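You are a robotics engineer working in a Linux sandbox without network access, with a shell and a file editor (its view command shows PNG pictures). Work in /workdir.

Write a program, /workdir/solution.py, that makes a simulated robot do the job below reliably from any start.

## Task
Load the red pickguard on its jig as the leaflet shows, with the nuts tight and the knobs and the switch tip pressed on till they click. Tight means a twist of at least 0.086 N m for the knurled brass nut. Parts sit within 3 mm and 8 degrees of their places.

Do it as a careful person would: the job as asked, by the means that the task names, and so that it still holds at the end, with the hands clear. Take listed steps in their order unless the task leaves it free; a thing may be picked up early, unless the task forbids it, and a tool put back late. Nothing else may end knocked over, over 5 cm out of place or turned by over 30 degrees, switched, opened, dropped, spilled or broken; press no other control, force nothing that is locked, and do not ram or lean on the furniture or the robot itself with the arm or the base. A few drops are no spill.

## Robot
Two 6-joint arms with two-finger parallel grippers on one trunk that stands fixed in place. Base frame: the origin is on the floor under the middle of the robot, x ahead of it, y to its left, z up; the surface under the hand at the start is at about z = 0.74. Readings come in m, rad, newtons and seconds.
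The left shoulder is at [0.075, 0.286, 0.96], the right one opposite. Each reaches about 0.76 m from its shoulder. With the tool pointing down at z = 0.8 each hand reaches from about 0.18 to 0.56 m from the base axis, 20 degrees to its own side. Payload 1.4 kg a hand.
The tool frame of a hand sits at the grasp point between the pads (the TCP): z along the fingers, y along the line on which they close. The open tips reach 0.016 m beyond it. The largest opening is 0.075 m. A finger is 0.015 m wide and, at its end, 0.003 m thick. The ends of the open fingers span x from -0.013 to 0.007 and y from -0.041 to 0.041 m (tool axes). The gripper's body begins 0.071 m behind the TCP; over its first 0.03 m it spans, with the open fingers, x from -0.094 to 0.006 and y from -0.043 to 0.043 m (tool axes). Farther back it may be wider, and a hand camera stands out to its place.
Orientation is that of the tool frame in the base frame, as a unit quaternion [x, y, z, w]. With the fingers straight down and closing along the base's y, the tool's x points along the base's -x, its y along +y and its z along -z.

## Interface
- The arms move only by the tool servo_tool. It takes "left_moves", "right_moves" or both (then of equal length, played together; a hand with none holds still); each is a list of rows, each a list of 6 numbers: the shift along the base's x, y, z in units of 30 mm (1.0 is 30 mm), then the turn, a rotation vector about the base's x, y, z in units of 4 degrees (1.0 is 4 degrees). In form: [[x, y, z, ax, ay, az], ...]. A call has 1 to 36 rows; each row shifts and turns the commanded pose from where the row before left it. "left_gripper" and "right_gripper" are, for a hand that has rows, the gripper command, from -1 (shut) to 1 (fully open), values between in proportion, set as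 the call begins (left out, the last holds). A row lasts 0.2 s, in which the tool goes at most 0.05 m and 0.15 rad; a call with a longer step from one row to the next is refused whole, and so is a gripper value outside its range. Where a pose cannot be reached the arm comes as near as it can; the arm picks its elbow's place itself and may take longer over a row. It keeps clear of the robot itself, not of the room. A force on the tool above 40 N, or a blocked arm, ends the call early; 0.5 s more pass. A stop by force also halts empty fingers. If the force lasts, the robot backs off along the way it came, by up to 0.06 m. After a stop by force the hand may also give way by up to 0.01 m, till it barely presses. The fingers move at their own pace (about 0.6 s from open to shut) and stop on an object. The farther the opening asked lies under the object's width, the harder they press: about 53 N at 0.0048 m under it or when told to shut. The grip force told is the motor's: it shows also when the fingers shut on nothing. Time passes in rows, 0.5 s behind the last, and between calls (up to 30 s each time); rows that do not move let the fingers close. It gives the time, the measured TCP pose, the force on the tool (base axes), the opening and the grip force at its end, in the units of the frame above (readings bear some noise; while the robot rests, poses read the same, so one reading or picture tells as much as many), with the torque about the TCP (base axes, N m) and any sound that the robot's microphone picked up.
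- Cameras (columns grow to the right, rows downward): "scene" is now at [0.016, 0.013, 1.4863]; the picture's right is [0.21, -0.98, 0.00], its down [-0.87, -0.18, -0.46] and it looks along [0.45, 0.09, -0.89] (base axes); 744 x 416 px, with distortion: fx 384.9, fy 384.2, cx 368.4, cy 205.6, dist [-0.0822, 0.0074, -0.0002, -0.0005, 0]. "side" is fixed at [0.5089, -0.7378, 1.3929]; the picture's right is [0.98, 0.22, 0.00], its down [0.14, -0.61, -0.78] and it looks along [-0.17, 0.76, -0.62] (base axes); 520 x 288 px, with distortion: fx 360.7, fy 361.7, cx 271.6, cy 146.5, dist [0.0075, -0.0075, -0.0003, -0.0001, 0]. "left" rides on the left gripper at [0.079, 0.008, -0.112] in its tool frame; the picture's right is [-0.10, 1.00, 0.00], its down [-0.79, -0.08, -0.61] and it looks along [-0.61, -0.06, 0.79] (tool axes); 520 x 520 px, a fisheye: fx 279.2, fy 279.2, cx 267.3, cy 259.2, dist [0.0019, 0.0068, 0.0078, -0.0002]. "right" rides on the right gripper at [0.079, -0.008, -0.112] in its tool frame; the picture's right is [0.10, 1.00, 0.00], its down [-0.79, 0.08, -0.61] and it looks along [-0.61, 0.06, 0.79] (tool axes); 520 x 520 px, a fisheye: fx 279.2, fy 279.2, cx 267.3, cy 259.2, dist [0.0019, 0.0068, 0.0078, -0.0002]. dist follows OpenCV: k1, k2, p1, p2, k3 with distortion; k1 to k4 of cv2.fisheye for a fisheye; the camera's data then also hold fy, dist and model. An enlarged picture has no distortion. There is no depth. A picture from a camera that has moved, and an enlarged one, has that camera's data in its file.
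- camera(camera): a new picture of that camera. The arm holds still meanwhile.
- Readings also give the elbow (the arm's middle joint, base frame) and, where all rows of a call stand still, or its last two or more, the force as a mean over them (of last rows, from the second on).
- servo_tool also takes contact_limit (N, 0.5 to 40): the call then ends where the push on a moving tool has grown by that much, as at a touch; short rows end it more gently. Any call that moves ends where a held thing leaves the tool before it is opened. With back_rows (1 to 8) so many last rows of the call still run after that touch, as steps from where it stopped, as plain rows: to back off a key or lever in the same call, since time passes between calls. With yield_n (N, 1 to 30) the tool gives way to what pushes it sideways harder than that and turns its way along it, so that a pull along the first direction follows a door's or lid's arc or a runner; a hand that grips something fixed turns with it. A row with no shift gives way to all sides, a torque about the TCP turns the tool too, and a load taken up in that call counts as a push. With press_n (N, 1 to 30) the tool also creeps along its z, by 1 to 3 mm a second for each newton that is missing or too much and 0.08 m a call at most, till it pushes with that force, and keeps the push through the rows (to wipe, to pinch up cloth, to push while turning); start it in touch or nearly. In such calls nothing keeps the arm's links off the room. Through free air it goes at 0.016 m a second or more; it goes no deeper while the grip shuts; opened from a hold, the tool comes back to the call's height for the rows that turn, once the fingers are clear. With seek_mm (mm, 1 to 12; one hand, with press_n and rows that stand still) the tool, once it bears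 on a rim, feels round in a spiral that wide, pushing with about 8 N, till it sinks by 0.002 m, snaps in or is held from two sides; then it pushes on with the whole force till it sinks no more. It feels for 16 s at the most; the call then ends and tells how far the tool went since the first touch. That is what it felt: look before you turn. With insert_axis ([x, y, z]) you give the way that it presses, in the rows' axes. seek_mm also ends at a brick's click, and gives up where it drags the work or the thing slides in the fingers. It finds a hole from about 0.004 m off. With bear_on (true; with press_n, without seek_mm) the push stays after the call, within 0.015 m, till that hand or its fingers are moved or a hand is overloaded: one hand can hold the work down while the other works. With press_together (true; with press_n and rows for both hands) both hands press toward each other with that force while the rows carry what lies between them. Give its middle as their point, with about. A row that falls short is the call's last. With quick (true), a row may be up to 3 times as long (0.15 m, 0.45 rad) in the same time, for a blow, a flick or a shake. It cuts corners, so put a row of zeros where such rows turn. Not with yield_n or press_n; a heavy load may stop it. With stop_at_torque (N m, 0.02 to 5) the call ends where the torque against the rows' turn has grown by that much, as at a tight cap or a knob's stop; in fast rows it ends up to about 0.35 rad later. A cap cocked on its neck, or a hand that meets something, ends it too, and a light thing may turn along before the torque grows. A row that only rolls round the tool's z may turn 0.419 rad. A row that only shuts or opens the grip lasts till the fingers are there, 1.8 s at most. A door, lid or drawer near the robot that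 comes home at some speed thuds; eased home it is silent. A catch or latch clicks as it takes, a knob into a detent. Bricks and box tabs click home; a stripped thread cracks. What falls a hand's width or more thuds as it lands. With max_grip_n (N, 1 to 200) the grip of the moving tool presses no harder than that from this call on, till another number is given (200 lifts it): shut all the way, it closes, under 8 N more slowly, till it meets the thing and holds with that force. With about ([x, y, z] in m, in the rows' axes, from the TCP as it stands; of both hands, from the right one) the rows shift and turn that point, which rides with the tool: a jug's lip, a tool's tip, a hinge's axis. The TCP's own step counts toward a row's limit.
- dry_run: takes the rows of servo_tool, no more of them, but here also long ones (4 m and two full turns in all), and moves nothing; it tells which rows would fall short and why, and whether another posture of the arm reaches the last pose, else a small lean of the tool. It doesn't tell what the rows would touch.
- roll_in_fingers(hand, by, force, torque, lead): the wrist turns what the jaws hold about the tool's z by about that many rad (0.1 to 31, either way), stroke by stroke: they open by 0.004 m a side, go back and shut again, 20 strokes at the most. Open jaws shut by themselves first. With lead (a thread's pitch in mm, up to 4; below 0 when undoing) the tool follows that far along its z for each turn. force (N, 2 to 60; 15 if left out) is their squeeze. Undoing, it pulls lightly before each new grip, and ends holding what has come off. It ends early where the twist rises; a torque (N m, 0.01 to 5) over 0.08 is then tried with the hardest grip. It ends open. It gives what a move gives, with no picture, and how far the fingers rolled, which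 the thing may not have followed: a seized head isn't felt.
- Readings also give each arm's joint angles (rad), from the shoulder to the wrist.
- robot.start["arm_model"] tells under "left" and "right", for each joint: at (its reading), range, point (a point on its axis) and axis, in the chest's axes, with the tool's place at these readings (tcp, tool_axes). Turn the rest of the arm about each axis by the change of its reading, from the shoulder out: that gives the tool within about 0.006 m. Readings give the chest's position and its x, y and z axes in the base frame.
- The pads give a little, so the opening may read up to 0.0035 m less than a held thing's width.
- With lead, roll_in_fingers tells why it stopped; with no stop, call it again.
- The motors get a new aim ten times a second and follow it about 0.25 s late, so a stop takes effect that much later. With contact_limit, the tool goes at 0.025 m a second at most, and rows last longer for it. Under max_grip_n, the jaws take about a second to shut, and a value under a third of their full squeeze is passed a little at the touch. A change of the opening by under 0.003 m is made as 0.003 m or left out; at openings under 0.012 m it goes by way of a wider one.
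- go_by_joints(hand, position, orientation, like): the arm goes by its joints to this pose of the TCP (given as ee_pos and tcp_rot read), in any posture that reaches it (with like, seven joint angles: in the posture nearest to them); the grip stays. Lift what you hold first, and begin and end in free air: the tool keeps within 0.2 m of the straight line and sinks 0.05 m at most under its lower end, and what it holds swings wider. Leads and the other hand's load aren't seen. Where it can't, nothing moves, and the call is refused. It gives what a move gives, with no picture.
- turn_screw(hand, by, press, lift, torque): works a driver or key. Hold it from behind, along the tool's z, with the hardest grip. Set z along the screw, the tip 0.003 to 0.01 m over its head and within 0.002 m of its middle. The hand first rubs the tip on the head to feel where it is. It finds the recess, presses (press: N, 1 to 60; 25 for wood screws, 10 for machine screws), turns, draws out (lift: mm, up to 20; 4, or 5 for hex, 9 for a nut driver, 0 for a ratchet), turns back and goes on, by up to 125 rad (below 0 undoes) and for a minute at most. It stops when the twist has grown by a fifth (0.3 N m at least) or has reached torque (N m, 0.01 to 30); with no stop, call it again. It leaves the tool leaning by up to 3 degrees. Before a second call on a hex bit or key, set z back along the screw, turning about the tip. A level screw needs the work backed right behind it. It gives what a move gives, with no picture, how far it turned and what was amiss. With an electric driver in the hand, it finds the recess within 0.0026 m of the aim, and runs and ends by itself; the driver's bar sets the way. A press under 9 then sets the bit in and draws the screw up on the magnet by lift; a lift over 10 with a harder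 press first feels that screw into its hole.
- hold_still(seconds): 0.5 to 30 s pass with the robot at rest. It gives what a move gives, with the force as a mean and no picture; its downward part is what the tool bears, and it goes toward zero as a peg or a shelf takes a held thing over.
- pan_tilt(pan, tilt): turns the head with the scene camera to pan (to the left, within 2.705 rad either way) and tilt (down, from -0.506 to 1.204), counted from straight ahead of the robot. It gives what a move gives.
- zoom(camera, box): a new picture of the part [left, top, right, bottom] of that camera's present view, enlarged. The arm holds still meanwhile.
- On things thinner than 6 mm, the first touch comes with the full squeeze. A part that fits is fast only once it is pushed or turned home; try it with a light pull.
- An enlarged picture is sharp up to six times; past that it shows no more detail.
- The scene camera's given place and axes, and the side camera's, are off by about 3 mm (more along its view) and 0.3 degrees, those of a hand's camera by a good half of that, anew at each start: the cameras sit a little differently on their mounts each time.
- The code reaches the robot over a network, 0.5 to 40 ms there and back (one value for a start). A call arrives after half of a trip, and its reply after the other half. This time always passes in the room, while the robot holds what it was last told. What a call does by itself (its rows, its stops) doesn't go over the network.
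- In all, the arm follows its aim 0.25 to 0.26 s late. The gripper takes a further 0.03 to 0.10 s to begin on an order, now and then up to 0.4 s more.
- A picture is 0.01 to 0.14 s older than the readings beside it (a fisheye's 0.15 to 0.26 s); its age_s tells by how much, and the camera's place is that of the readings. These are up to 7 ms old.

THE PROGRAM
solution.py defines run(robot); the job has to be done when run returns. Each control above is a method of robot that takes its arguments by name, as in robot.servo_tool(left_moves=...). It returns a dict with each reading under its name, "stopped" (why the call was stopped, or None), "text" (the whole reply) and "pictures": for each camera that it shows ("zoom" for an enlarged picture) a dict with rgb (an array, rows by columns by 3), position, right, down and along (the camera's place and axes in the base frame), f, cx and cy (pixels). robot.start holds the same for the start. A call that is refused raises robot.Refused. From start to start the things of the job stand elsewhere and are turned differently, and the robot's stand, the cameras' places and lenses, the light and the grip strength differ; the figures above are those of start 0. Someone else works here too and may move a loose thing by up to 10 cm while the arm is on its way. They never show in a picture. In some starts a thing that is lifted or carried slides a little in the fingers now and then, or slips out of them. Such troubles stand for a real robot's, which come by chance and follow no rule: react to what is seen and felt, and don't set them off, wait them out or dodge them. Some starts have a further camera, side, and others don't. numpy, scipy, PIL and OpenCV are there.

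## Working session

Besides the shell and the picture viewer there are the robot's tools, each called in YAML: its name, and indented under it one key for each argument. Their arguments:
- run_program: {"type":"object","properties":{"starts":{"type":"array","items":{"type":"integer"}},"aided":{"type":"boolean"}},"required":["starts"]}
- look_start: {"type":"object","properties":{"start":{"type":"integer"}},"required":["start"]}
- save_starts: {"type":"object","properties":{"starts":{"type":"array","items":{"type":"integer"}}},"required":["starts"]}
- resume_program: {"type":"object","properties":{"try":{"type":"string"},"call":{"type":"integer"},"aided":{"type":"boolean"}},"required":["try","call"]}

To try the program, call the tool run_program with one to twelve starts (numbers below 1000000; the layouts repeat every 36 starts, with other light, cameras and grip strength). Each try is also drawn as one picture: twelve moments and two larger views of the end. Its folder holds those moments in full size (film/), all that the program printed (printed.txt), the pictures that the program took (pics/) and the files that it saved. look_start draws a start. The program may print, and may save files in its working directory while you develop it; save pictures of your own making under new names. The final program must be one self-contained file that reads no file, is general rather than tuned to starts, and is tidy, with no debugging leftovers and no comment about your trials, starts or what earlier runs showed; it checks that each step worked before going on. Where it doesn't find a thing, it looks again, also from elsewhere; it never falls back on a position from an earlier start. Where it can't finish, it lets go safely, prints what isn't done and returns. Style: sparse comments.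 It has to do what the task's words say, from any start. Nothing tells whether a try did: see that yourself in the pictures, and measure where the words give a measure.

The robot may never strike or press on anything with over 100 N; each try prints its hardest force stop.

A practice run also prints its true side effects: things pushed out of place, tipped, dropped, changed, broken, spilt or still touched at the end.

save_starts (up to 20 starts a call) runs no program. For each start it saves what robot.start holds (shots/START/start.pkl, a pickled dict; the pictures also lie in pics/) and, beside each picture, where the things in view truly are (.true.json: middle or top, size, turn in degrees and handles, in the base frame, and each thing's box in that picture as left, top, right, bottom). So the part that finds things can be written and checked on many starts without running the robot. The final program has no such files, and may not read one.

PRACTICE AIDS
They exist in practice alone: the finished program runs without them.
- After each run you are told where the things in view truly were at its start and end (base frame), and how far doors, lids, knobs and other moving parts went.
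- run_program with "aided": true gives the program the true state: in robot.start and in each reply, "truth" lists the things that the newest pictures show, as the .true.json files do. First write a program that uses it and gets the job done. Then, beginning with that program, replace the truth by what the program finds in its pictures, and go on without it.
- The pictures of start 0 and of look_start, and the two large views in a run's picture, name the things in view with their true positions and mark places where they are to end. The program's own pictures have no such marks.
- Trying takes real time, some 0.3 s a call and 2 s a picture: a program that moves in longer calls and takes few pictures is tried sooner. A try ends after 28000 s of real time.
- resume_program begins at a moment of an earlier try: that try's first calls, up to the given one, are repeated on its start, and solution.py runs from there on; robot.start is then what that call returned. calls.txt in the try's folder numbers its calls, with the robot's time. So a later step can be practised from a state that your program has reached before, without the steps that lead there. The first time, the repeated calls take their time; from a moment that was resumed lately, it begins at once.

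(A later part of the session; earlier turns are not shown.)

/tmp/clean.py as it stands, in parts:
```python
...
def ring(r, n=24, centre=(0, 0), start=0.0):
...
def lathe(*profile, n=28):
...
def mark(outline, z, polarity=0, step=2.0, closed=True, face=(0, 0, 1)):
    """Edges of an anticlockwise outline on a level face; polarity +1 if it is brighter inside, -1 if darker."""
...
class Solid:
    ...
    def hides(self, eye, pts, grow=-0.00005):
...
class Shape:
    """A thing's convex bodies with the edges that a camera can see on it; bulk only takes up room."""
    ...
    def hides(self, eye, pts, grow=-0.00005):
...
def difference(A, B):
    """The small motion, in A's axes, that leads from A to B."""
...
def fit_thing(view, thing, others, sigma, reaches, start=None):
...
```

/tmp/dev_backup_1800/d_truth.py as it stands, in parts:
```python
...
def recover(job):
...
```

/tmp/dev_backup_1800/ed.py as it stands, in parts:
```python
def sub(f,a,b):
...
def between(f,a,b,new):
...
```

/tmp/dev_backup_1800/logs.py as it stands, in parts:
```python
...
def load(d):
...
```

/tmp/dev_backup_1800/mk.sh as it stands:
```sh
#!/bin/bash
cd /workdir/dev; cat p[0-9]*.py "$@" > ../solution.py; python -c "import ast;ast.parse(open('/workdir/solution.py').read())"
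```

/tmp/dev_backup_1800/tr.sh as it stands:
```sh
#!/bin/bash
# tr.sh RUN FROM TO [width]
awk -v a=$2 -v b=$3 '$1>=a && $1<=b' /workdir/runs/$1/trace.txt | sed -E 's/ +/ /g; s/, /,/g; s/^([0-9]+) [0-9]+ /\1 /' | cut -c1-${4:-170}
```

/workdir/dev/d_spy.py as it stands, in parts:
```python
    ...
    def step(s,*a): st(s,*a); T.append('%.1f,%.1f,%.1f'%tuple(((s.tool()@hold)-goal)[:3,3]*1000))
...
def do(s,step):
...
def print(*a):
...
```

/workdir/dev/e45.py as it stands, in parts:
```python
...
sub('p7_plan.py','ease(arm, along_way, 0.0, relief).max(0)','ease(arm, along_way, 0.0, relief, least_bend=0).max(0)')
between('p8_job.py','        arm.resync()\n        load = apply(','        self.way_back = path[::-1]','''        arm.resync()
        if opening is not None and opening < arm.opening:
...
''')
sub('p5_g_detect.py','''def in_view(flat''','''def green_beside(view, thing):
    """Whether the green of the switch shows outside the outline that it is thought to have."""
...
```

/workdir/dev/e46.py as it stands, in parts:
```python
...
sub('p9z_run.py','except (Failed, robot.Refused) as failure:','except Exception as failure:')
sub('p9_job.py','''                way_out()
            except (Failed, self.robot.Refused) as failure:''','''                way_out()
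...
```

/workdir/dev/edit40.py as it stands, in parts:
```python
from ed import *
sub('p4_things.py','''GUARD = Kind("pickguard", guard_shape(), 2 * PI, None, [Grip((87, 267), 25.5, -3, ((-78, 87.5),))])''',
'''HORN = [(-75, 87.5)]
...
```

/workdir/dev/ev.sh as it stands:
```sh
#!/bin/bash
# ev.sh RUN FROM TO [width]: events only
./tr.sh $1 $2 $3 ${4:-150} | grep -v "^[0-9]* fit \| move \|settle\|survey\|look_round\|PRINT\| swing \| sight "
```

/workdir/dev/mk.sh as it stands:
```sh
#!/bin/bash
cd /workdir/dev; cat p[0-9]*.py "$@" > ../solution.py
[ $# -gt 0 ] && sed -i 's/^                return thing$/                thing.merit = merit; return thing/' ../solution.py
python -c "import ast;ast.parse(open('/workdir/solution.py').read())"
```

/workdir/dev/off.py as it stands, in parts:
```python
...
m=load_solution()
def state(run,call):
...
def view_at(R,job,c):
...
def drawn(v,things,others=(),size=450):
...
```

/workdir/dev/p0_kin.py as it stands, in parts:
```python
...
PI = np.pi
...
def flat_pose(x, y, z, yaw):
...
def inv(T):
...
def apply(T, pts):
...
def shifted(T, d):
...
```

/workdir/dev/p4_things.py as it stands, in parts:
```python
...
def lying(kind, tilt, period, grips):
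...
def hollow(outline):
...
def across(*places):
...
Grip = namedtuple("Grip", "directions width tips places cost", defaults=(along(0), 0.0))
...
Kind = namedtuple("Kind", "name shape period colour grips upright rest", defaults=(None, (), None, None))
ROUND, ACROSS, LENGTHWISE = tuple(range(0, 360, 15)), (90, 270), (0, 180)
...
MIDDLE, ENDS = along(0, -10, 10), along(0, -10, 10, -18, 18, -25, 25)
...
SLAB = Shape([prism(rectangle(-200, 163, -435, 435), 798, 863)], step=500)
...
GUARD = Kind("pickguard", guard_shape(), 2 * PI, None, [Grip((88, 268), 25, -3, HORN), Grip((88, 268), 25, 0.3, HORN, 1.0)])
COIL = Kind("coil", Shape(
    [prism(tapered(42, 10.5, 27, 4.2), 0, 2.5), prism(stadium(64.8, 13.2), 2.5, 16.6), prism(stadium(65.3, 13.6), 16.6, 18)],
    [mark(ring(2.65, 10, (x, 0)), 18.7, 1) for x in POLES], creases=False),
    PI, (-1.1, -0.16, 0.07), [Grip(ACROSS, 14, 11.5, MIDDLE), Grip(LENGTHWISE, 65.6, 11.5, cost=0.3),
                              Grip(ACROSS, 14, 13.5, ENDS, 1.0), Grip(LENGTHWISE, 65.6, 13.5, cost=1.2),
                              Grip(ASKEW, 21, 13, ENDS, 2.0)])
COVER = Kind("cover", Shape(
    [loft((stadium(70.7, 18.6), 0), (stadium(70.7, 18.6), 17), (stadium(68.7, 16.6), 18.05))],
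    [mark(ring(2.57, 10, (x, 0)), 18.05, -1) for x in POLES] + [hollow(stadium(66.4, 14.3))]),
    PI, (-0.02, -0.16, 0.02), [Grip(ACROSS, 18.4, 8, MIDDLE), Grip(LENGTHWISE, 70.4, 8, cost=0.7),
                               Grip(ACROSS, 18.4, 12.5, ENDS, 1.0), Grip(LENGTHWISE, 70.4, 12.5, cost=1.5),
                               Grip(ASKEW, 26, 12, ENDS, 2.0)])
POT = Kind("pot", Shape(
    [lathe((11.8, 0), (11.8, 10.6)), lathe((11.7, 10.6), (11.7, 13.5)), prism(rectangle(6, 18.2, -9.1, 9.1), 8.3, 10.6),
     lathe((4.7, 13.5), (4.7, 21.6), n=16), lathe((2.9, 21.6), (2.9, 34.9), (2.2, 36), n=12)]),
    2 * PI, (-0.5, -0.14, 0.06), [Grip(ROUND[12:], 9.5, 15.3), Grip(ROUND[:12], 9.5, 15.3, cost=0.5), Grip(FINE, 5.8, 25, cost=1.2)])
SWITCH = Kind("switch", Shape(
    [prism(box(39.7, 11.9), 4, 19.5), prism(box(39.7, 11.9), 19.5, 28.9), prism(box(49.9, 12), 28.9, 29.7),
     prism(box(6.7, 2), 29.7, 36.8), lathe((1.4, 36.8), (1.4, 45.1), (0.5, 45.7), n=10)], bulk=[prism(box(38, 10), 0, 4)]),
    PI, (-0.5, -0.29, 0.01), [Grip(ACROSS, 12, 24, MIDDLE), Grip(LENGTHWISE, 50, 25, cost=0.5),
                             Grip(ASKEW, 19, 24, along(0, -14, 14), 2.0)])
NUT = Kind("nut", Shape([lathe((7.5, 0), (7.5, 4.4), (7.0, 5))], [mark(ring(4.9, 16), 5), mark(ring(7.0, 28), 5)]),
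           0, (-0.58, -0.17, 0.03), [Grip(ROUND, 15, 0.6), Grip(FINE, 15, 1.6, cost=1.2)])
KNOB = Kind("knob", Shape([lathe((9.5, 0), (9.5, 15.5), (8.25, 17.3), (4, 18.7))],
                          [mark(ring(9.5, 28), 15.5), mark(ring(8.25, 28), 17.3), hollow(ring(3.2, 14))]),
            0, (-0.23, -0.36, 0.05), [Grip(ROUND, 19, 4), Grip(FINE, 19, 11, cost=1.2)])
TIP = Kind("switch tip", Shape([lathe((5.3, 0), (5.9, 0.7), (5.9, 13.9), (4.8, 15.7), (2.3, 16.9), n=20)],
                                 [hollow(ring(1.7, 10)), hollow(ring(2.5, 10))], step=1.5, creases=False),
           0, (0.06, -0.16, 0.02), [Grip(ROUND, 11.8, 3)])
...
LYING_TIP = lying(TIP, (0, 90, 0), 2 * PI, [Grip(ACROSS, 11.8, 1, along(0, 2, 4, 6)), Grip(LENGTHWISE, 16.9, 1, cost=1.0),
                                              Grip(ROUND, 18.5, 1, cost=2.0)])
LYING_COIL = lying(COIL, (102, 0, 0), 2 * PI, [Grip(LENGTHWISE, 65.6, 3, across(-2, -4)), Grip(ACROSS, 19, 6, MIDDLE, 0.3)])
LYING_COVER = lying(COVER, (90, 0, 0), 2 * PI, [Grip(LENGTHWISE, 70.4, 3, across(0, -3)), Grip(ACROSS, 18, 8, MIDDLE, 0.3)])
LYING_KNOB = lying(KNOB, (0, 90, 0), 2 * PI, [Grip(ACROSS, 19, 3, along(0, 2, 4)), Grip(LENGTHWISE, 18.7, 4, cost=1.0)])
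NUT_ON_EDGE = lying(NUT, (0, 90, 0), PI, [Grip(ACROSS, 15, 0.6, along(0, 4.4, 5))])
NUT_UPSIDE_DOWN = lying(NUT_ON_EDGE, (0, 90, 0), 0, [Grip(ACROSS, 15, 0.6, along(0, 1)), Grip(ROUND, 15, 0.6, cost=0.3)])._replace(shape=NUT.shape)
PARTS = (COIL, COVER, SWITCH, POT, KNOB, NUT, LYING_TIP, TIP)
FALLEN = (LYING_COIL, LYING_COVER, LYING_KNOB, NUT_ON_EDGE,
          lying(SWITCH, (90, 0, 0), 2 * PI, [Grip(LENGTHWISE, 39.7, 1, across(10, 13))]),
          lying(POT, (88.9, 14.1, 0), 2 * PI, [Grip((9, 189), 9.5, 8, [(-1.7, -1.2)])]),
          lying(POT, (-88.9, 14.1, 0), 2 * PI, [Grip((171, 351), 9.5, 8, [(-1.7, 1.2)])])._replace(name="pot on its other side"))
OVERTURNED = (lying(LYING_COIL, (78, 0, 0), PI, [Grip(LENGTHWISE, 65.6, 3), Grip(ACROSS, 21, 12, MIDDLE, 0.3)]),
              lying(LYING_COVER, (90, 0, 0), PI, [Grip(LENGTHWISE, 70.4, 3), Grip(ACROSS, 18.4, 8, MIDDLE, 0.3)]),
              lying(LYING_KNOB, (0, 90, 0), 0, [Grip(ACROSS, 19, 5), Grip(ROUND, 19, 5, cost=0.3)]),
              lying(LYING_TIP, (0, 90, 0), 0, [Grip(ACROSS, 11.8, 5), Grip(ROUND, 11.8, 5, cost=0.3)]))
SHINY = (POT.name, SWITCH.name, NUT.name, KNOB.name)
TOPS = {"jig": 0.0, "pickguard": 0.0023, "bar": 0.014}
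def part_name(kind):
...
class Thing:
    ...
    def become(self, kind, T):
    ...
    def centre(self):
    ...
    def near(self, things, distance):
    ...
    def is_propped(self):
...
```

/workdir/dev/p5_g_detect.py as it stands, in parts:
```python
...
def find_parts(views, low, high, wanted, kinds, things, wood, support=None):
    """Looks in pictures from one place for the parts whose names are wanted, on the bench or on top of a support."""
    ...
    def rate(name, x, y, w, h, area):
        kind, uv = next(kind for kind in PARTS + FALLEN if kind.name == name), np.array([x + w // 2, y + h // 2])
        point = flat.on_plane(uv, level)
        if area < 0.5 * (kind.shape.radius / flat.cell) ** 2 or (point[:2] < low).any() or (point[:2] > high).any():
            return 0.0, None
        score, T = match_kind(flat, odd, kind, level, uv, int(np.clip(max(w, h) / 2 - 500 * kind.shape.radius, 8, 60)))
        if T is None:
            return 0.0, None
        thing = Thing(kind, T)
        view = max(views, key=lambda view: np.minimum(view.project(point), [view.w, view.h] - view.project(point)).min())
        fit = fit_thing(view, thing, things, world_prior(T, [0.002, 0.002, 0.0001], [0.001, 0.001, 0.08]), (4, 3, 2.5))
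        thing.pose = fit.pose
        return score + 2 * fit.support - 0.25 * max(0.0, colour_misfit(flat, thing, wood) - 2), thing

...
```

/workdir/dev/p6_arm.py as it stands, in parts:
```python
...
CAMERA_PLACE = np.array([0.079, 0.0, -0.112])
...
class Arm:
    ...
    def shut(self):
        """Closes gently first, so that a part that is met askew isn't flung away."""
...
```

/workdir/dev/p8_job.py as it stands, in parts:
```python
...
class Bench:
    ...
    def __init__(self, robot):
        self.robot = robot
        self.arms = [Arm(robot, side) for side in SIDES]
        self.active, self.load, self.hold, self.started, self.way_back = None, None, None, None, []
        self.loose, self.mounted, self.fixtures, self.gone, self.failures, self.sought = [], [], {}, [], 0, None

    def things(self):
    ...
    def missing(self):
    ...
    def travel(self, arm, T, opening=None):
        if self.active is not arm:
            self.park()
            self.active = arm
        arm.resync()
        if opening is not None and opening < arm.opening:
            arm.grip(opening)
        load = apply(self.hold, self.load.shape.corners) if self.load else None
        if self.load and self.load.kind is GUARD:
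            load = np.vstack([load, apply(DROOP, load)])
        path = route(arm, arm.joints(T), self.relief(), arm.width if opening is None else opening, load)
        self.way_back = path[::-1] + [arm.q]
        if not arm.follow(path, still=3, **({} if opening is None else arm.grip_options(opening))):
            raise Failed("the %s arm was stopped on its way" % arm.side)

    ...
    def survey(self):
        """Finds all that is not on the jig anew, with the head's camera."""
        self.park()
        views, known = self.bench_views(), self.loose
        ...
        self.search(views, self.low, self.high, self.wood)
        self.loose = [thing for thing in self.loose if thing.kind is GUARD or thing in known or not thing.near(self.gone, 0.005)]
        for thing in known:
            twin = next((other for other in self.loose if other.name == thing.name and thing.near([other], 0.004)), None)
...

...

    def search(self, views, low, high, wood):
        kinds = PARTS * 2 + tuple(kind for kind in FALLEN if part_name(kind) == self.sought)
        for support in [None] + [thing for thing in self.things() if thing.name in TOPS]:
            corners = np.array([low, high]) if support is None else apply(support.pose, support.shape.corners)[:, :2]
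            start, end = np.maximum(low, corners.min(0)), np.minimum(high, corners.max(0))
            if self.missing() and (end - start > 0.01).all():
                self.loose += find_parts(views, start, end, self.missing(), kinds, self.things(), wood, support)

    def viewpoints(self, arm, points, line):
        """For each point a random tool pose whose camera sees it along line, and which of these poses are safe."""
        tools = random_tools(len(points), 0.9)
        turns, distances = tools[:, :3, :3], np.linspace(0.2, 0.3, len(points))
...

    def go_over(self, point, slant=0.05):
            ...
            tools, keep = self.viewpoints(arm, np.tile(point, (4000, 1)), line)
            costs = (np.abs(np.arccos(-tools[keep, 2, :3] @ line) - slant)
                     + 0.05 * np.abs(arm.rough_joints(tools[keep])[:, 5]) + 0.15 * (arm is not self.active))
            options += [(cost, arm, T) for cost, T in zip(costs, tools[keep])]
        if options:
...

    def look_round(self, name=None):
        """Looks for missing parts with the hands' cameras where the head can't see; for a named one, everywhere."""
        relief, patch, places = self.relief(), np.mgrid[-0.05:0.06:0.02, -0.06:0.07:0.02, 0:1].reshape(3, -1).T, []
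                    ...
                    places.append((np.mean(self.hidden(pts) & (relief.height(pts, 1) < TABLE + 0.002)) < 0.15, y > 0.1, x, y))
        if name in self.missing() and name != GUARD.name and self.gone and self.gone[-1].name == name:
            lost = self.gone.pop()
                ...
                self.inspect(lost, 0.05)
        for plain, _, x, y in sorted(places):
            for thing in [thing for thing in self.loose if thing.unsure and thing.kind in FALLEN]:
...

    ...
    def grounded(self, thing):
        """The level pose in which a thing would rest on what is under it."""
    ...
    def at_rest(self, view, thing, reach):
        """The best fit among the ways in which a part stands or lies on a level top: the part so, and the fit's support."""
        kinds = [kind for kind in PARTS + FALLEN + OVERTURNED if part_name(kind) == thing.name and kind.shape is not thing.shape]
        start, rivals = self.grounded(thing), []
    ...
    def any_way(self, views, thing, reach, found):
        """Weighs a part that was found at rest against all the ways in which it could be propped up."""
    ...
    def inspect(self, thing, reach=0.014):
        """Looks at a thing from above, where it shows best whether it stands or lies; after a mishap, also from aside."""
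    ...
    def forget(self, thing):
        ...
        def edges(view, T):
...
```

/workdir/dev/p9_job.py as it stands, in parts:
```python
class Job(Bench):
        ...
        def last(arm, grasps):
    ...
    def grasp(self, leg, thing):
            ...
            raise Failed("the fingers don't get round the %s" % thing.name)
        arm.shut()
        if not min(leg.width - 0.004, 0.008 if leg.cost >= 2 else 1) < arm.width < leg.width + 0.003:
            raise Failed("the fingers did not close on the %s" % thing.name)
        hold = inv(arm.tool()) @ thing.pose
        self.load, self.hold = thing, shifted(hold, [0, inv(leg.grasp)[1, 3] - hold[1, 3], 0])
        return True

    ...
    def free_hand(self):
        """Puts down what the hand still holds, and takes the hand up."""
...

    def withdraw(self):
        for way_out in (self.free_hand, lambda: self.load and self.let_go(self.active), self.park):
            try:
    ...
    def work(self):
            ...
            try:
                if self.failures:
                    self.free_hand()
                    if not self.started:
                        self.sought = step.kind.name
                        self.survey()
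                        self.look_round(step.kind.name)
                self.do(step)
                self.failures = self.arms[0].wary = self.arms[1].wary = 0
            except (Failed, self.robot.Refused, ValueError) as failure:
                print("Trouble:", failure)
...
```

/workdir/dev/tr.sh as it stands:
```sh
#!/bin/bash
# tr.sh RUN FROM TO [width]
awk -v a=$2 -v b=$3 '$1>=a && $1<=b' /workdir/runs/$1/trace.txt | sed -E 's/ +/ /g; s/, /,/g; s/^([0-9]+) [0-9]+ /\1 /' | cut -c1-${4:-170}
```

View /workdir/pics/a.png

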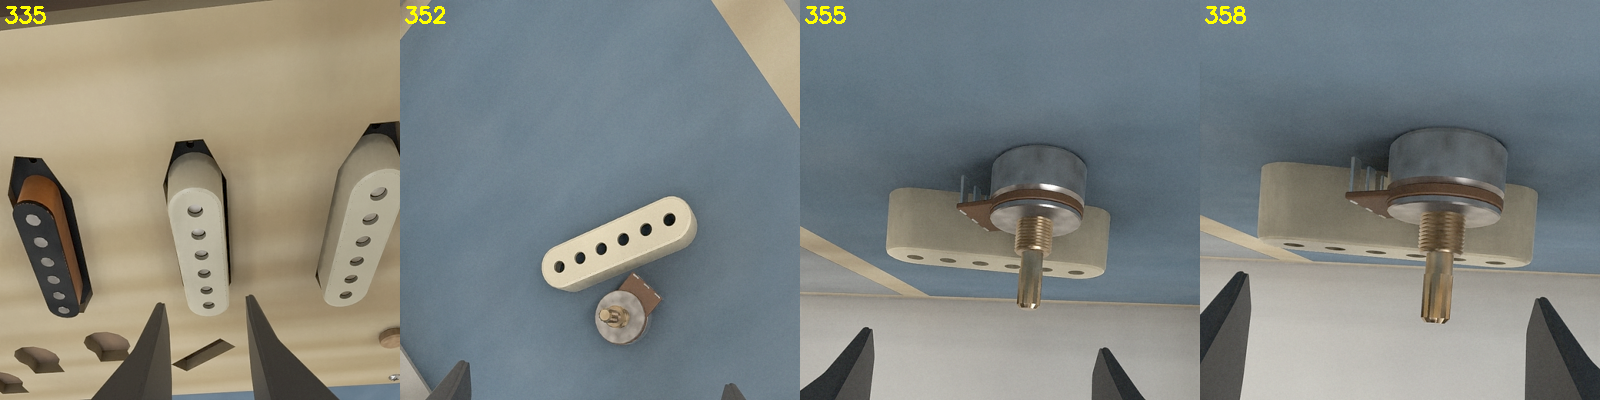

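```bash
cd /workdir/dev && ./ev.sh 044_start18 1000 1215 130 | grep -v "see_held\|find_guard\|grip" | head -70; sed -n 1,60p p2_shape.py
```

```text
1013 steady_twist (3) 0.222
1017 check_seated (1) SEATED nut [0.5,-0.3,-4.2] [-0.0,0.0,-59.8]
1017 STEP 14 nut
1022 FAILED Failed('the nut is not where it was') 
1038 at_rest (0) lying nut [271.8,-145.4,747.5] tilt 0 sup 0.58
1041 at_rest (0) lying nut [271.8,-146.8,747.4] tilt 0 sup 0.57
1041 any_way (0) lying nut [271.8,-145.4,747.5] tilt 0 sup 0.50
1041 inspect (6) lying nut [271.8,-145.4,740.0] -4
1041 STEP 14 nut
1044 at_rest (0) lying nut [272.0,-146.7,747.4] tilt 0 sup 0.59
1047 at_rest (0) lying nut [272.0,-146.7,747.4] tilt 0 sup 0.60
1047 any_way (0) PROPPED nut [272.2,-148.0,751.9] tilt 90 sup 0.55
1047 inspect (6) nut [272.2,-148.0,744.4] 0
1053 bear True 3.0 [260.8,-134.4,753.8] [-0.2,0.6,2.8]
1054 bear True 3.0 [266.1,-141.6,753.7] [-0.8,0.8,2.0]
1055 bear True 3.0 [273.6,-149.7,753.9] [-1.1,0.1,1.5]
1059 at_rest (0) lying nut [280.0,-148.3,747.4] tilt 0 sup 0.59
1062 at_rest (0) lying nut [280.1,-147.3,747.5] tilt 0 sup 0.60
1062 any_way (0) PROPPED nut [279.8,-149.4,751.1] tilt 87 sup 0.51
1062 inspect (6) nut [279.8,-149.4,743.5] 0
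1062 slide (15) SLID
1062 PICK nut right [279.8,-149.4,743.5] w 15.1 lean -12 via [311.6,-216.4]
1089 at_rest (0) lying nut [310.4,-217.3,747.5] tilt 0 sup 0.59
1092 at_rest (0) lying nut [310.4,-217.3,747.5] tilt 0 sup 0.59
1092 any_way (0) PROPPED nut [310.6,-217.4,750.6] tilt 91 sup 0.52
1092 inspect (6) nut [310.6,-217.4,743.1] -0
1092 carry_over (13) CARRIED
1092 PICK nut right [310.6,-217.4,743.1] w 8.8 lean -0 via [331.6,-146.4]
1101 FAILED Failed('the fingers did not close on the nut') 
1115 STEP 14 nut
1118 at_rest (0) lying nut [310.6,-218.4,747.5] tilt 0 sup 0.59
1121 at_rest (0) lying nut [310.6,-218.4,747.5] tilt 0 sup 0.59
1121 any_way (0) PROPPED nut [310.4,-217.7,749.4] tilt 90 sup 0.49
1121 inspect (6) nut [310.4,-217.7,741.9] 0
1121 PICK nut right [310.4,-217.7,741.9] w 8.1 lean -0 via [341.6,-146.4]
1145 at_rest (0) lying nut [337.8,-146.9,747.4] tilt 0 sup 0.53
1148 at_rest (0) lying nut [337.8,-146.9,747.4] tilt 0 sup 0.53
1148 any_way (0) lying nut [337.8,-146.9,747.4] tilt 0 sup 0.55
1148 inspect (6) lying nut [337.8,-146.9,739.9] 31
1148 carry_over (13) CARRIED
1148 PICK lying nut right [337.8,-146.9,739.9] w 15.0 lean -0 via [341.6,-146.4]
1166 carry_over (7) CARRIED
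1166 PICK lying nut left [340.1,-147.4,740.0] w 15.0 lean 42 final
1188 at_rest (0) nut [403.3,-107.5,742.7] tilt 0 sup 0.54
1191 at_rest (0) nut [403.3,-107.5,742.8] tilt 0 sup 0.53
1191 any_way (0) nut [403.3,-107.5,742.7] tilt 0 sup 0.54
1191 inspect (6) nut [403.3,-107.5,740.2] 20
1191 carry_over (13) CARRIED
1191 PICK nut right [403.3,-107.5,740.2] w 15.0 lean -0 final


MM = 0.001


def ring(r, n=24, centre=(0, 0), start=0.0):
    a = start + np.arange(n) * 2 * PI / n
    return np.c_[centre[0] + r * np.cos(a), centre[1] + r * np.sin(a)]


def rectangle(x0, x1, y0, y1):
    return np.array([[x0, y0], [x1, y0], [x1, y1], [x0, y1]], float)


def box(length, width):
    return rectangle(-length / 2, length / 2, -width / 2, width / 2)


def stadium(length, width, n=10):
    a = np.linspace(-PI / 2, PI / 2, n + 1)
    end = np.c_[(length - width) / 2 + width / 2 * np.cos(a), width / 2 * np.sin(a)]
    return np.vstack([end, -end])


def tapered(half_length, half_width, straight, end):
    half = np.array([[straight, -half_width], [half_length, -end], [half_length, end], [straight, half_width]])
    return np.vstack([half, -half])


def placed(outline, x, y, degrees=0.0):
    return outline @ rot_z(np.radians(degrees))[:2, :2].T + [x, y]


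def raised(outline, z):
    return np.c_[outline, np.full(len(outline), z)]


def loft(*levels):
    return np.array([raised(outline, z) for outline, z in levels])


def prism(outline, z0, z1):
    return loft((outline, z0), (outline, z1))


def lathe(*profile, n=28):
    return loft(*[(ring(r, n), z) for r, z in profile])


def unit(v):
    return v / np.linalg.norm(v, axis=-1, keepdims=True)


def line_samples(a, b, step, polarity, face1, face2, crease):
    """Rows of position, direction, polarity, the two faces' normals and a flag for sharp edges."""
    n = max(1, int(norm(b - a) / step + 0.437))
    margin = 0.06 if n > 1 else 0.0
    return [np.r_[(a + (b - a) * s) * MM, unit(b - a), polarity, face1, face2, crease]
            for s in margin + (1 - 2 * margin) * (np.arange(n) + 0.5) / n]
```

```bash
cd /workdir/dev && python crop.py 330 0.6 0 044_start18:1044 044_start18:1047 044_start18:1089 044_start18:1092 044_start18:1121
```

```text
(no output)
```

View /workdir/pics/a.png

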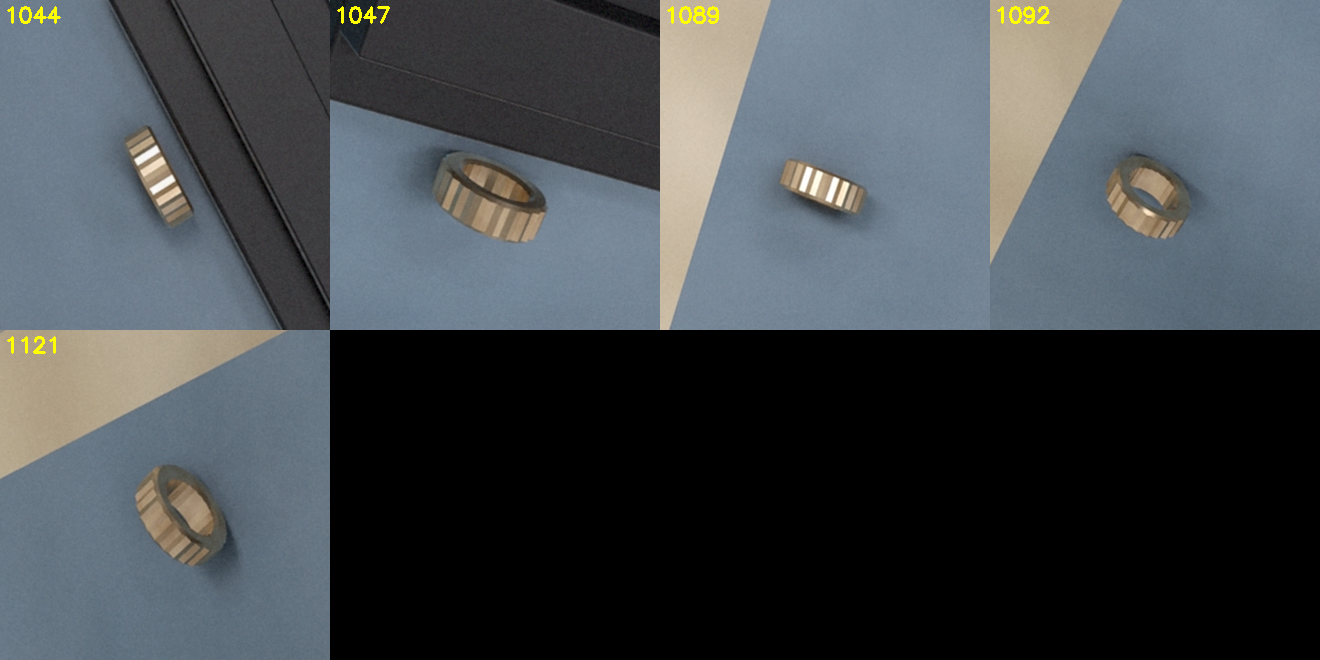

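```bash
cd /workdir/dev && grep -n "def hides" -A14 p2_shape.py | head -40; cat d_spy.py | head -90; cat d_main.py
```

```text
98:    def hides(self, eye, pts, grow=-0.00005):
99-        depth = self.offsets + grow - pts @ self.normals.T
100-        speed = (eye - pts) @ self.normals.T
101-        speed[np.abs(speed) < 1e-12] = 1e-12
102-        t = depth / speed
103-        return np.where(speed < 0, t, 0).max(1, initial=0) < np.where(speed > 0, t, 1).min(1, initial=1)
104-
105-
106-class Shape:
107-    """A thing's convex bodies with the edges that a camera can see on it; bulk only takes up room."""
108-
109-    def __init__(self, bodies, marks=(), bulk=(), step=2.0, creases=True):
110-        self.solids = [Solid(body) for body in list(bodies) + list(bulk)]
111-        self.marks = list(marks)
112-        self.edges = np.vstack([body_edges(body, step, creases) for body in bodies] + self.marks)
--
129:    def hides(self, eye, pts, grow=-0.00005):
130-        hidden = np.zeros(len(pts), bool)
131-        near = np.linalg.norm(np.cross(unit(pts - eye), self.centre - eye), axis=1) < self.radius + 0.002
132-        if near.any():
133-            hidden[near] = np.any([solid.hides(eye, pts[near], grow) for solid in self.solids], 0)
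134-        return hidden
135-
136-    def shown(self, eye):
137-        """Which edge samples can be seen from this point in the shape's own axes."""
138-        e = self.edges
139-        one, two = (((eye - e[:, :3]) * e[:, k:k + 3]).sum(1) > 0 for k in (7, 10))
140-        keep = np.flatnonzero((one != two) | (one & (e[:, 13] > 0)))
141-        return keep[~self.hides(eye, e[keep, :3])]
spy(Arm,'calibrate',lambda s,r,*a:'%d of %d %s'%(len(r),len(a[0]),(s.model*1000).round(0).astype(int).tolist() if len(a[0])>8 else ''))
spy(Arm,'settle',lambda s,r,T,hold=np.eye(4),*a,**k:'err %s at %s'%(mm(r),dd(T,s.tool()@hold)))
spy(Arm,'move',lambda s,r,T,*a,**k:dd(T,s.tool()))
spy(Arm,'grip',lambda s,r,*a,**k:mm(s.width))
spy(Arm,'swing',lambda s,r,T,axis,angle,force=0,*a,**k:'%s %.2f twist %.2f w %s %s'%(r,angle,s.twist,mm(s.width),dd(turned(T,angle,axis),s.tool())))
spy(Arm,'steady_twist',lambda s,r:'%.3f'%r)
spy(Job,'descend',lambda s,r,arm,level,f:'f %s above %s z %s F %s %s'%(f,mm((arm.tool()@s.hold)[2,3]-level),mm((arm.tool()@s.hold)[2,3]-JIG_TOP),TAP.log[-1][2].get(arm.side+'_ft_force'),arm.heard))
_feel=Arm.feel
def feel(s,goal,hold,*a,**k):
    st=Arm.step; T=[]
    def step(s,*a): st(s,*a); T.append('%.1f,%.1f,%.1f'%tuple(((s.tool()@hold)-goal)[:3,3]*1000))
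    Arm.step=step
    try: r=_feel(s,goal,hold,*a,**k)
    finally: Arm.step=st
    if a[-1]!=1: say('   feel',r,' '.join(T),dd(goal,s.tool()@hold).split('] ')[1]); return r
Arm.feel=feel
spy(Job,'sight',lambda s,r,arm,p,*a,**k:('part-point %s'%mm(s.load.pose[:3,3]-p)+' %.1f'%np.degrees(wrap(yaw_of(s.load.pose),PI/18)) if s.load.kind is not GUARD else 'guard '+dd(s.jig.pose,s.load.pose)) if s.load else '')
def listing(s): return ' '.join('%s(%.0f,%.0f,%.0f|%.0f)'%(t.kind.name[:7],*t.pose[:3,3]*1000,np.degrees(yaw_of(t.pose))) for t in s.loose+list(s.fixtures.values()))+' MISSING %s'%s.missing()
spy(Job,'survey',lambda s,r:'jig %s '%mm(s.jig.pose[:3,3])+listing(s))
spy(Job,'look_round',lambda s,r,*a:listing(s))
spy(Job,'inspect',lambda s,r,t,*a:'%s %s %.0f'%(t.kind.name,mm(t.pose[:3,3]),np.degrees(yaw_of(t.pose))))
spy(Job,'slide',lambda s,r,t:'SLID')
spy(Job,'carry_over',lambda s,r,*a:'CARRIED')
spy(Job,'put_aside',lambda s,r,*a:'ASIDE')
spy(Job,'resume',lambda s,r,*a:'RESUMED')
spy(Job,'check_seated',lambda s,r:'SEATED %s %s'%(s.mounted[-1].name,dd(s.mounted[-1].seat,s.mounted[-1].pose)))
_pick=Job.grasp
def pick(s,leg,thing):
    say('PICK',thing.kind.name,leg.arm.side,mm(thing.pose[:3,3]),'w',mm(leg.width),'lean %.0f'%np.degrees(np.arcsin(-leg.grasp[2,0])),'final' if leg.final else 'via %s'%mm(leg.goal[:2,3])); return _pick(s,leg,thing)
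Job.grasp=pick
_do=Job.do
def do(s,step):
    snapshot(s); say('STEP',len(s.mounted),step.kind.name)
    try: return _do(s,step)
    except Exception as e: say('FAILED',repr(e),'' if isinstance(e,Failed) else traceback.format_exc()[-900:]); raise
Job.do=do
_print=print
def print(*a):
    if a[0]!=LINES[-1] and a[0]!=LINES[-1][-150:]: say('PRINT',*a); a=(TAP.n0+len(TAP.log),)+a
    _print(*a)
_bear=Arm.bear
def bear(s,path,forces,point,*a):
    import sys; r=_bear(s,path,forces,point,*a)
    if sys._getframe(1).f_code.co_name=='slide': say('   bear',r,'%.1f'%np.max(forces),mm(apply(s.tool(),point)),TAP.log[-1][2].get(s.side+'_ft_force'))
    return r
Arm.bear=bear
spy(Arm,'touch',lambda s,r,goal,hold:'%s %s'%(r,dd(goal,s.tool()@hold)))
spy(Arm,'find_fingers',lambda s,r,v:s.tips_seen is not None and mm(s.tips_seen-FINGERTIP))
_gauge=Job.gauge
def gauge(s,arm,*a): h=s.hold; r=_gauge(s,arm,*a); say('   gauge',mm(s.hold[:3,3]-h[:3,3])); return r
spy(Job,'find_lever',lambda s,r,v,t:'LEVER '+dd(t.seat,t.pose))
Job.gauge=gauge
_held=Job.see_held
def held(s,view,wide=False):
    h=s.hold; QUIET.add('see_held')
    f=_held(s,view,wide); F=pose((0,0,0.01)); say('   see_held sup %.2f n %d'%(f.support,f.count),dd(np.eye(4),inv(F)@s.hold@inv(h)@F))
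    MARKS.append((view.call,'see_held',view.project(apply(s.load.pose,visible_edges(view,s.load,s.load.pose,s.things())[:,:3])).astype(np.float32))); return f
Job.see_held=held
def tell(t): return '%s%s %s tilt %.0f'%('PROPPED ' if t.is_propped() else '',t.kind.name,mm(t.centre()),np.degrees(np.arccos(t.kind.rest[2,2])) if t.is_propped() else 0)
spy(Job,'any_way',lambda s,r,*a:'%s sup %.2f'%(tell(r[0]),r[1]))
spy(Job,'at_rest',lambda s,r,*a:'%s sup %.2f'%(tell(r[0]),r[1]))
spy(Job,'find_guard',lambda s,r,*a:[(mm(t.pose[:3,3]),np.degrees(rotvec(t.pose[:3,:3])).round(1).tolist()) for t in s.loose if t.kind is GUARD])
_run=run
def run(robot): harness(robot,_run)
```

```bash
cd /workdir/dev && grep -n "def snapshot" -A22 d_log.py | cut -c1-260; cat > e47.py <<'E'
from ed import *
sub('p4_things.py','''NUT = Kind("nut", Shape([lathe((7.5, 0), (7.5, 4.4), (7.0, 5))], [mark(ring(4.9, 16), 5), mark(ring(7.0, 28), 5)]),
''','''NUT = Kind("nut", Shape([lathe((7.5, 0), (7.5, 4.4), (7.0, 5))],
                        [mark(ring(4.9, 16), 5), mark(ring(7.0, 28), 5), hollow(ring(4.9, 16)), hollow(ring(7.0, 28))]),
''')
sub('p5_g_detect.py','next(kind for kind in PARTS + FALLEN if kind.name == name)','next(kind for kind in PARTS + kinds if kind.name == name)')
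sub('p4_things.py','''PARTS = (COIL, COVER, SWITCH, POT, KNOB, NUT, LYING_TIP, TIP)
FALLEN = (LYING_COIL, LYING_COVER, LYING_KNOB, NUT_ON_EDGE,
          lying(SWITCH, (90, 0, 0), 2 * PI, [Grip(LENGTHWISE, 39.7, 1, across(10, 13))]),
          lying(POT, (88.9, 14.1, 0), 2 * PI, [Grip((9, 189), 9.5, 8, [(-1.7, -1.2)])]),
          lying(POT, (-88.9, 14.1, 0), 2 * PI, [Grip((171, 351), 9.5, 8, [(-1.7, 1.2)])])._replace(name="pot on its other side"))
OVERTURNED = (lying(LYING_COIL, (78, 0, 0), PI, [Grip(LENGTHWISE, 65.6, 3), Grip(ACROSS, 21, 12, MIDDLE, 0.3)]),
              lying(LYING_COVER, (90, 0, 0), PI, [Grip(LENGTHWISE, 70.4, 3), Grip(ACROSS, 18.4, 8, MIDDLE, 0.3)]),
              lying(LYING_KNOB, (0, 90, 0), 0, [Grip(ACROSS, 19, 5), Grip(ROUND, 19, 5, cost=0.3)]),
              lying(LYING_TIP, (0, 90, 0), 0, [Grip(ACROSS, 11.8, 5), Grip(ROUND, 11.8, 5, cost=0.3)]))
''','''PARTS = (COIL, COVER, SWITCH, POT, KNOB, NUT, LYING_TIP, TIP)
FALLEN = (LYING_COIL, LYING_COVER, LYING_KNOB, NUT_ON_EDGE,
          lying(SWITCH, (90, 0, 0), 2 * PI, [Grip(LENGTHWISE, 39.7, 1, across(10, 13))]),
          lying(POT, (88.9, 14.1, 0), 2 * PI, [Grip((9, 189), 9.5, 8, [(-1.7, -1.2)])]),
          lying(POT, (-88.9, 14.1, 0), 2 * PI, [Grip((171, 351), 9.5, 8, [(-1.7, 1.2)])])._replace(name="pot on its other side"),
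          lying(LYING_COIL, (78, 0, 0), PI, [Grip(LENGTHWISE, 65.6, 3), Grip(ACROSS, 21, 12, MIDDLE, 0.3)]),
          lying(LYING_COVER, (90, 0, 0), PI, [Grip(LENGTHWISE, 70.4, 3), Grip(ACROSS, 18.4, 8, MIDDLE, 0.3)]),
          lying(LYING_KNOB, (0, 90, 0), 0, [Grip(ACROSS, 19, 5), Grip(ROUND, 19, 5, cost=0.3)]),
          lying(LYING_TIP, (0, 90, 0), 0, [Grip(ACROSS, 11.8, 5), Grip(ROUND, 11.8, 5, cost=0.3)]))
''')
sub('p8_job.py','for kind in PARTS + FALLEN + OVERTURNED if','for kind in PARTS + FALLEN if')
sub('p8_job.py','''        self.loose, self.mounted, self.fixtures, self.gone, self.failures, self.sought = [], [], {}, [], 0, None
''','''        self.loose, self.mounted, self.fixtures, self.gone = [], [], {}, []
        self.failures, self.sought, self.lifted = 0, None, False
''')
sub('p8_job.py','''        load = apply(self.hold, self.load.shape.corners) if self.load else None
''','''        load = apply(self.hold, np.vstack([self.load.shape.corners, self.load.shape.edges[::3, :3]])) if self.load else None
''')
sub('p8_job.py','''        self.loose = [thing for thing in self.loose if thing.kind is GUARD or thing in known or not thing.near(self.gone, 0.005)]
''','')
between('p8_job.py','    def search(self','    def viewpoints','''    def search(self, views, low, high, wood):
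        """Adds the missing parts that these pictures show; one that has been carried may have fallen on top of something."""
        kinds = PARTS * 2 + tuple(kind for kind in FALLEN if part_name(kind) == self.sought)
        for support in [None] + [thing for thing in self.things() if thing.name in TOPS and (self.lifted or self.failures > 2)]:
            corners = np.array([low, high]) if support is None else apply(support.pose, support.shape.corners)[:, :2]
            start, end = np.maximum(low, corners.min(0)), np.minimum(high, corners.max(0))
            if self.missing() and (end - start > 0.01).all():
                found = find_parts(views, start, end, self.missing(), kinds, self.things(), wood, support)
                self.loose += [thing for thing in found if not thing.near(self.gone, 0.005)]

''')
sub('p8_job.py','''            costs = (np.abs(np.arccos(-tools[keep, 2, :3] @ line) - slant)
''','''            screened = SLAB.hides(point - [0.012, 0, 0], tools[keep, :3, :3] @ CAMERA_PLACE + tools[keep, :3, 3])
            costs = (np.abs(np.arccos(-tools[keep, 2, :3] @ line) - slant) + screened
''')
between('p8_job.py','        if name in self.missing() and name != GUARD.name and self.gone','        for plain, _, x, y in sorted','''        places += [(False, -1, *lost.centre()[:2]) for lost in self.gone[-1:] if lost.name == name]
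''')
sub('p8_job.py','''    def look_round(self, name=None):
''','''    def look_again(self, name):
        """Looks closely where a missing part was last."""
        if name in self.missing() and name != GUARD.name and self.gone and self.gone[-1].name == name:
            lost = self.gone.pop()
            lost.pose = self.grounded(lost)
            self.loose.append(lost)
            with suppress(Failed):
                self.inspect(lost, 0.05)

    def look_round(self, name=None):
''')
sub('p9_job.py','''                if self.failures:
                    self.free_hand()
                    if not self.started:
                        self.sought = step.kind.name
                        self.survey()
                        self.look_round(step.kind.name)
                self.do(step)
                self.failures = self.arms[0].wary = self.arms[1].wary = 0
''','''                if self.failures:
                    self.recover(step.kind.name)
                self.do(step)
                self.failures = self.arms[0].wary = self.arms[1].wary = 0
                self.lifted = False
''')
sub('p9_job.py','''    def withdraw(self):
''','''    def recover(self, name):
        """Frees the hand and finds the parts anew. Every third time, the place where the part was last is tried last."""
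        self.free_hand()
        if not self.started:
            self.sought, looks = name, [self.look_again, self.look_round]
            self.survey()
            for look in looks if self.failures % 3 else looks[::-1]:
                look(name)

    def withdraw(self):
''')
sub('p9_job.py','''        arm.shut()
        if not min(''','''        arm.shut()
        if arm.width < 0.002 and thing.kind.rest is not None and self.failures > 1:
            self.forget(thing)
        if not min(''')
sub('p9_job.py','''        self.load, self.hold = thing, shifted(hold, [0, inv(leg.grasp)[1, 3] - hold[1, 3], 0])
''','''        self.load, self.hold, self.lifted = thing, shifted(hold, [0, inv(leg.grasp)[1, 3] - hold[1, 3], 0]), True
''')
E
python e47.py; grep -n "OVERTURNED" *.py | grep -v "^t\|^e4\|^old" ; ./mk.sh d_log.py d_spy.py d_main.py
```

```text
46:def snapshot(job):
47-    st = dict(job.__dict__); st.pop('robot'); st.pop('ground', None); st['wide'] = copy(job.wide); st['wide'].rgb = None; [st['wide'].__dict__.pop(k, 0) for k in ('tones', 'maps')]
48-    class P(pickle.Pickler):
49-        def persistent_id(s, o):
50-            if isinstance(o, Tap): return ('tap',)
51-            if isinstance(o, View): return ('view', dict(o.__dict__))
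52-            if isinstance(o, Kind): return ('kind', o.name)
53-            if isinstance(o, Shape): return ('shape', [k.name for k in KINDS if k.shape is o][0])
54-            if isinstance(o, Arm) and not s.inner: return ('arm', o.side, {k: v for k, v in o.__dict__.items() if k not in ('robot', 'reply', 'first_view')})
55-            if isinstance(o, Thing): return ('thing', id(o), o.kind.name, {k: v for k, v in o.__dict__.items() if k not in ('kind', 'shape')}, o.kind.rest if o.is_propped() else None)
56-    import io; b = io.BytesIO(); p = P(b); p.inner = False; st['ground'] = cv2.imencode('.png', np.clip((job.ground - 0.7) * 1e4, 0, 60000).astype(np.uint16))[1]; p.dump(st); SAVED[TAP.n0 + len(TAP.log)] = b.getvalue()
57-def restore(job, blob):
58-    import io; seen = {}
59-    class U(pickle.Unpickler):
60-        def persistent_load(s, p):
61-            K = {k.name: k for k in KINDS}
62-            if p[0] == 'tap': return TAP
63-            if p[0] == 'view': v = View.__new__(View); v.__dict__.update(p[1]); return v
64-            if p[0] == 'kind': return K[p[1]]
65-            if p[0] == 'shape': return K[p[1]].shape
66-            if p[0] == 'arm':
67-                if p[1] not in seen: a = seen[p[1]] = Arm(TAP, p[1]); a.__dict__.update(p[2])
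68-                return seen[p[1]]
d_log.py:72:KINDS = (JIG, GUARD, LEAFLET, STAND, BAR) + PARTS + FALLEN + OVERTURNED + (NUT_UPSIDE_DOWN,)
edit40.py:138:        kinds = [kind for kind in PARTS + FALLEN + OVERTURNED if part_name(kind) == thing.name and kind.shape is not thing.shape]
hv.py:4:K={k.name:k for k in (m.JIG,m.GUARD,m.LEAFLET,m.STAND,m.BAR)+m.PARTS+m.FALLEN+m.OVERTURNED+(m.NUT_UPSIDE_DOWN,)}
```

```bash
cd /workdir/dev && sed -i 's/ + FALLEN + OVERTURNED/ + FALLEN/' d_log.py && sed -i 's/+m.OVERTURNED//' hv.py && ./mk.sh d_log.py d_spy.py d_main.py && cat > t90.py <<'E'
from off import *
import numpy as np
R,job=state('044_start20',486)
views=[view_at(R,job,c) for c in range(510,517)]
job.loose=[t for t in job.loose if t.name!='cover']; job.sought='cover'; job.lifted=True
t=time.time(); job.search(views,job.low,job.high,job.wood); print([(x.kind.name,x.centre().round(3).tolist(),x.unsure) for x in job.loose if x.name=='cover'],time.time()-t)
R,job=state('044_start18',1041)
nut=[t for t in job.loose if t.name=='nut' and t.kind.upright][0]
for a,b in ((1044,1047),(1059,1062),(1089,1092),(1118,1121)):
    va,vb=view_at(R,job,a),view_at(R,job,b)
    if a>1080: nut.pose=m.flat_pose(0.3104,-0.2173,0.74,0)
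    f,s=job.at_rest(va,nut,0.014); print(f.kind.name,round(s,2),end=' -> ')
    keep=(nut.kind,nut.pose); f,s=job.any_way([va,vb],nut,0.014,f); print(f.kind.name,f.is_propped(),round(s,2)); nut.become(*keep)
E
python t90.py
```

```text
[('lying lying cover', [0.292, -0.225, 0.749], True)] 2.6985597610473633
lying nut 0.59 -> lying nut False 0.47
lying nut 0.5 -> nut True 0.4
lying nut 0.59 -> nut True 0.42
lying nut 0.59 -> lying nut False 0.5
```

```bash
cd /workdir/dev && cat > t91.py <<'E'
from off import *
import numpy as np
R,job=state('044_start18',1041)
nut=[t for t in job.loose if t.name=='nut' and t.kind.upright][0]
ims=[]
for a,b in ((1044,1047),(1089,1092)):
    va,vb=view_at(R,job,a),view_at(R,job,b)
    if a>1080: nut.pose=m.flat_pose(0.3104,-0.2173,0.74,0)
    f,s=job.at_rest(va,nut,0.014); print(f.kind.name,round(s,2))
    others=[t for t in job.things() if t is not nut]
    for v in (va,vb):
        for sg,re in (([0.0015]*3+[0.01]*3,(6,4,3,2.5)),([0.003]*3+[0.01]*3,m.WIDE)):
            fit=m.fit_thing(v,f,others,sg,re); print(round(fit.support,2),fit.count,(m.difference(f.pose,fit.pose)*1000).round(1))
        ims.append(drawn(v,[f,m.Thing(f.kind,fit.pose)],others,1000)[300:700,300:700])
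cv2.imwrite('/workdir/pics/a.png',np.hstack(ims))
E
python t91.py
```

```text
lying nut 0.59
0.59 34 [ 0.  -0.  -0.1  0.  -0.2  0.3]
0.59 34 [-0.  -0.  -0.3  0.  -0.2  0.3]
0.34 78 [ 0.6 -0.3  0.2  0.2  0.3  0.1]
0.45 91 [ 1.5  1.1 -0.  -0.1 -0.4 -0.3]
lying nut 0.59
0.6 78 [-0.   0.   0.1 -0.   4.1 -0.1]
0.6 78 [-0.   0.   0.2 -0.   4.2 -0.2]
0.2 92 [-0.   0.  -0.1  0.   0.2  0.1]
0.37 92 [ 1.4  0.1  1.2 -0.1 -1.7 -0. ]
```

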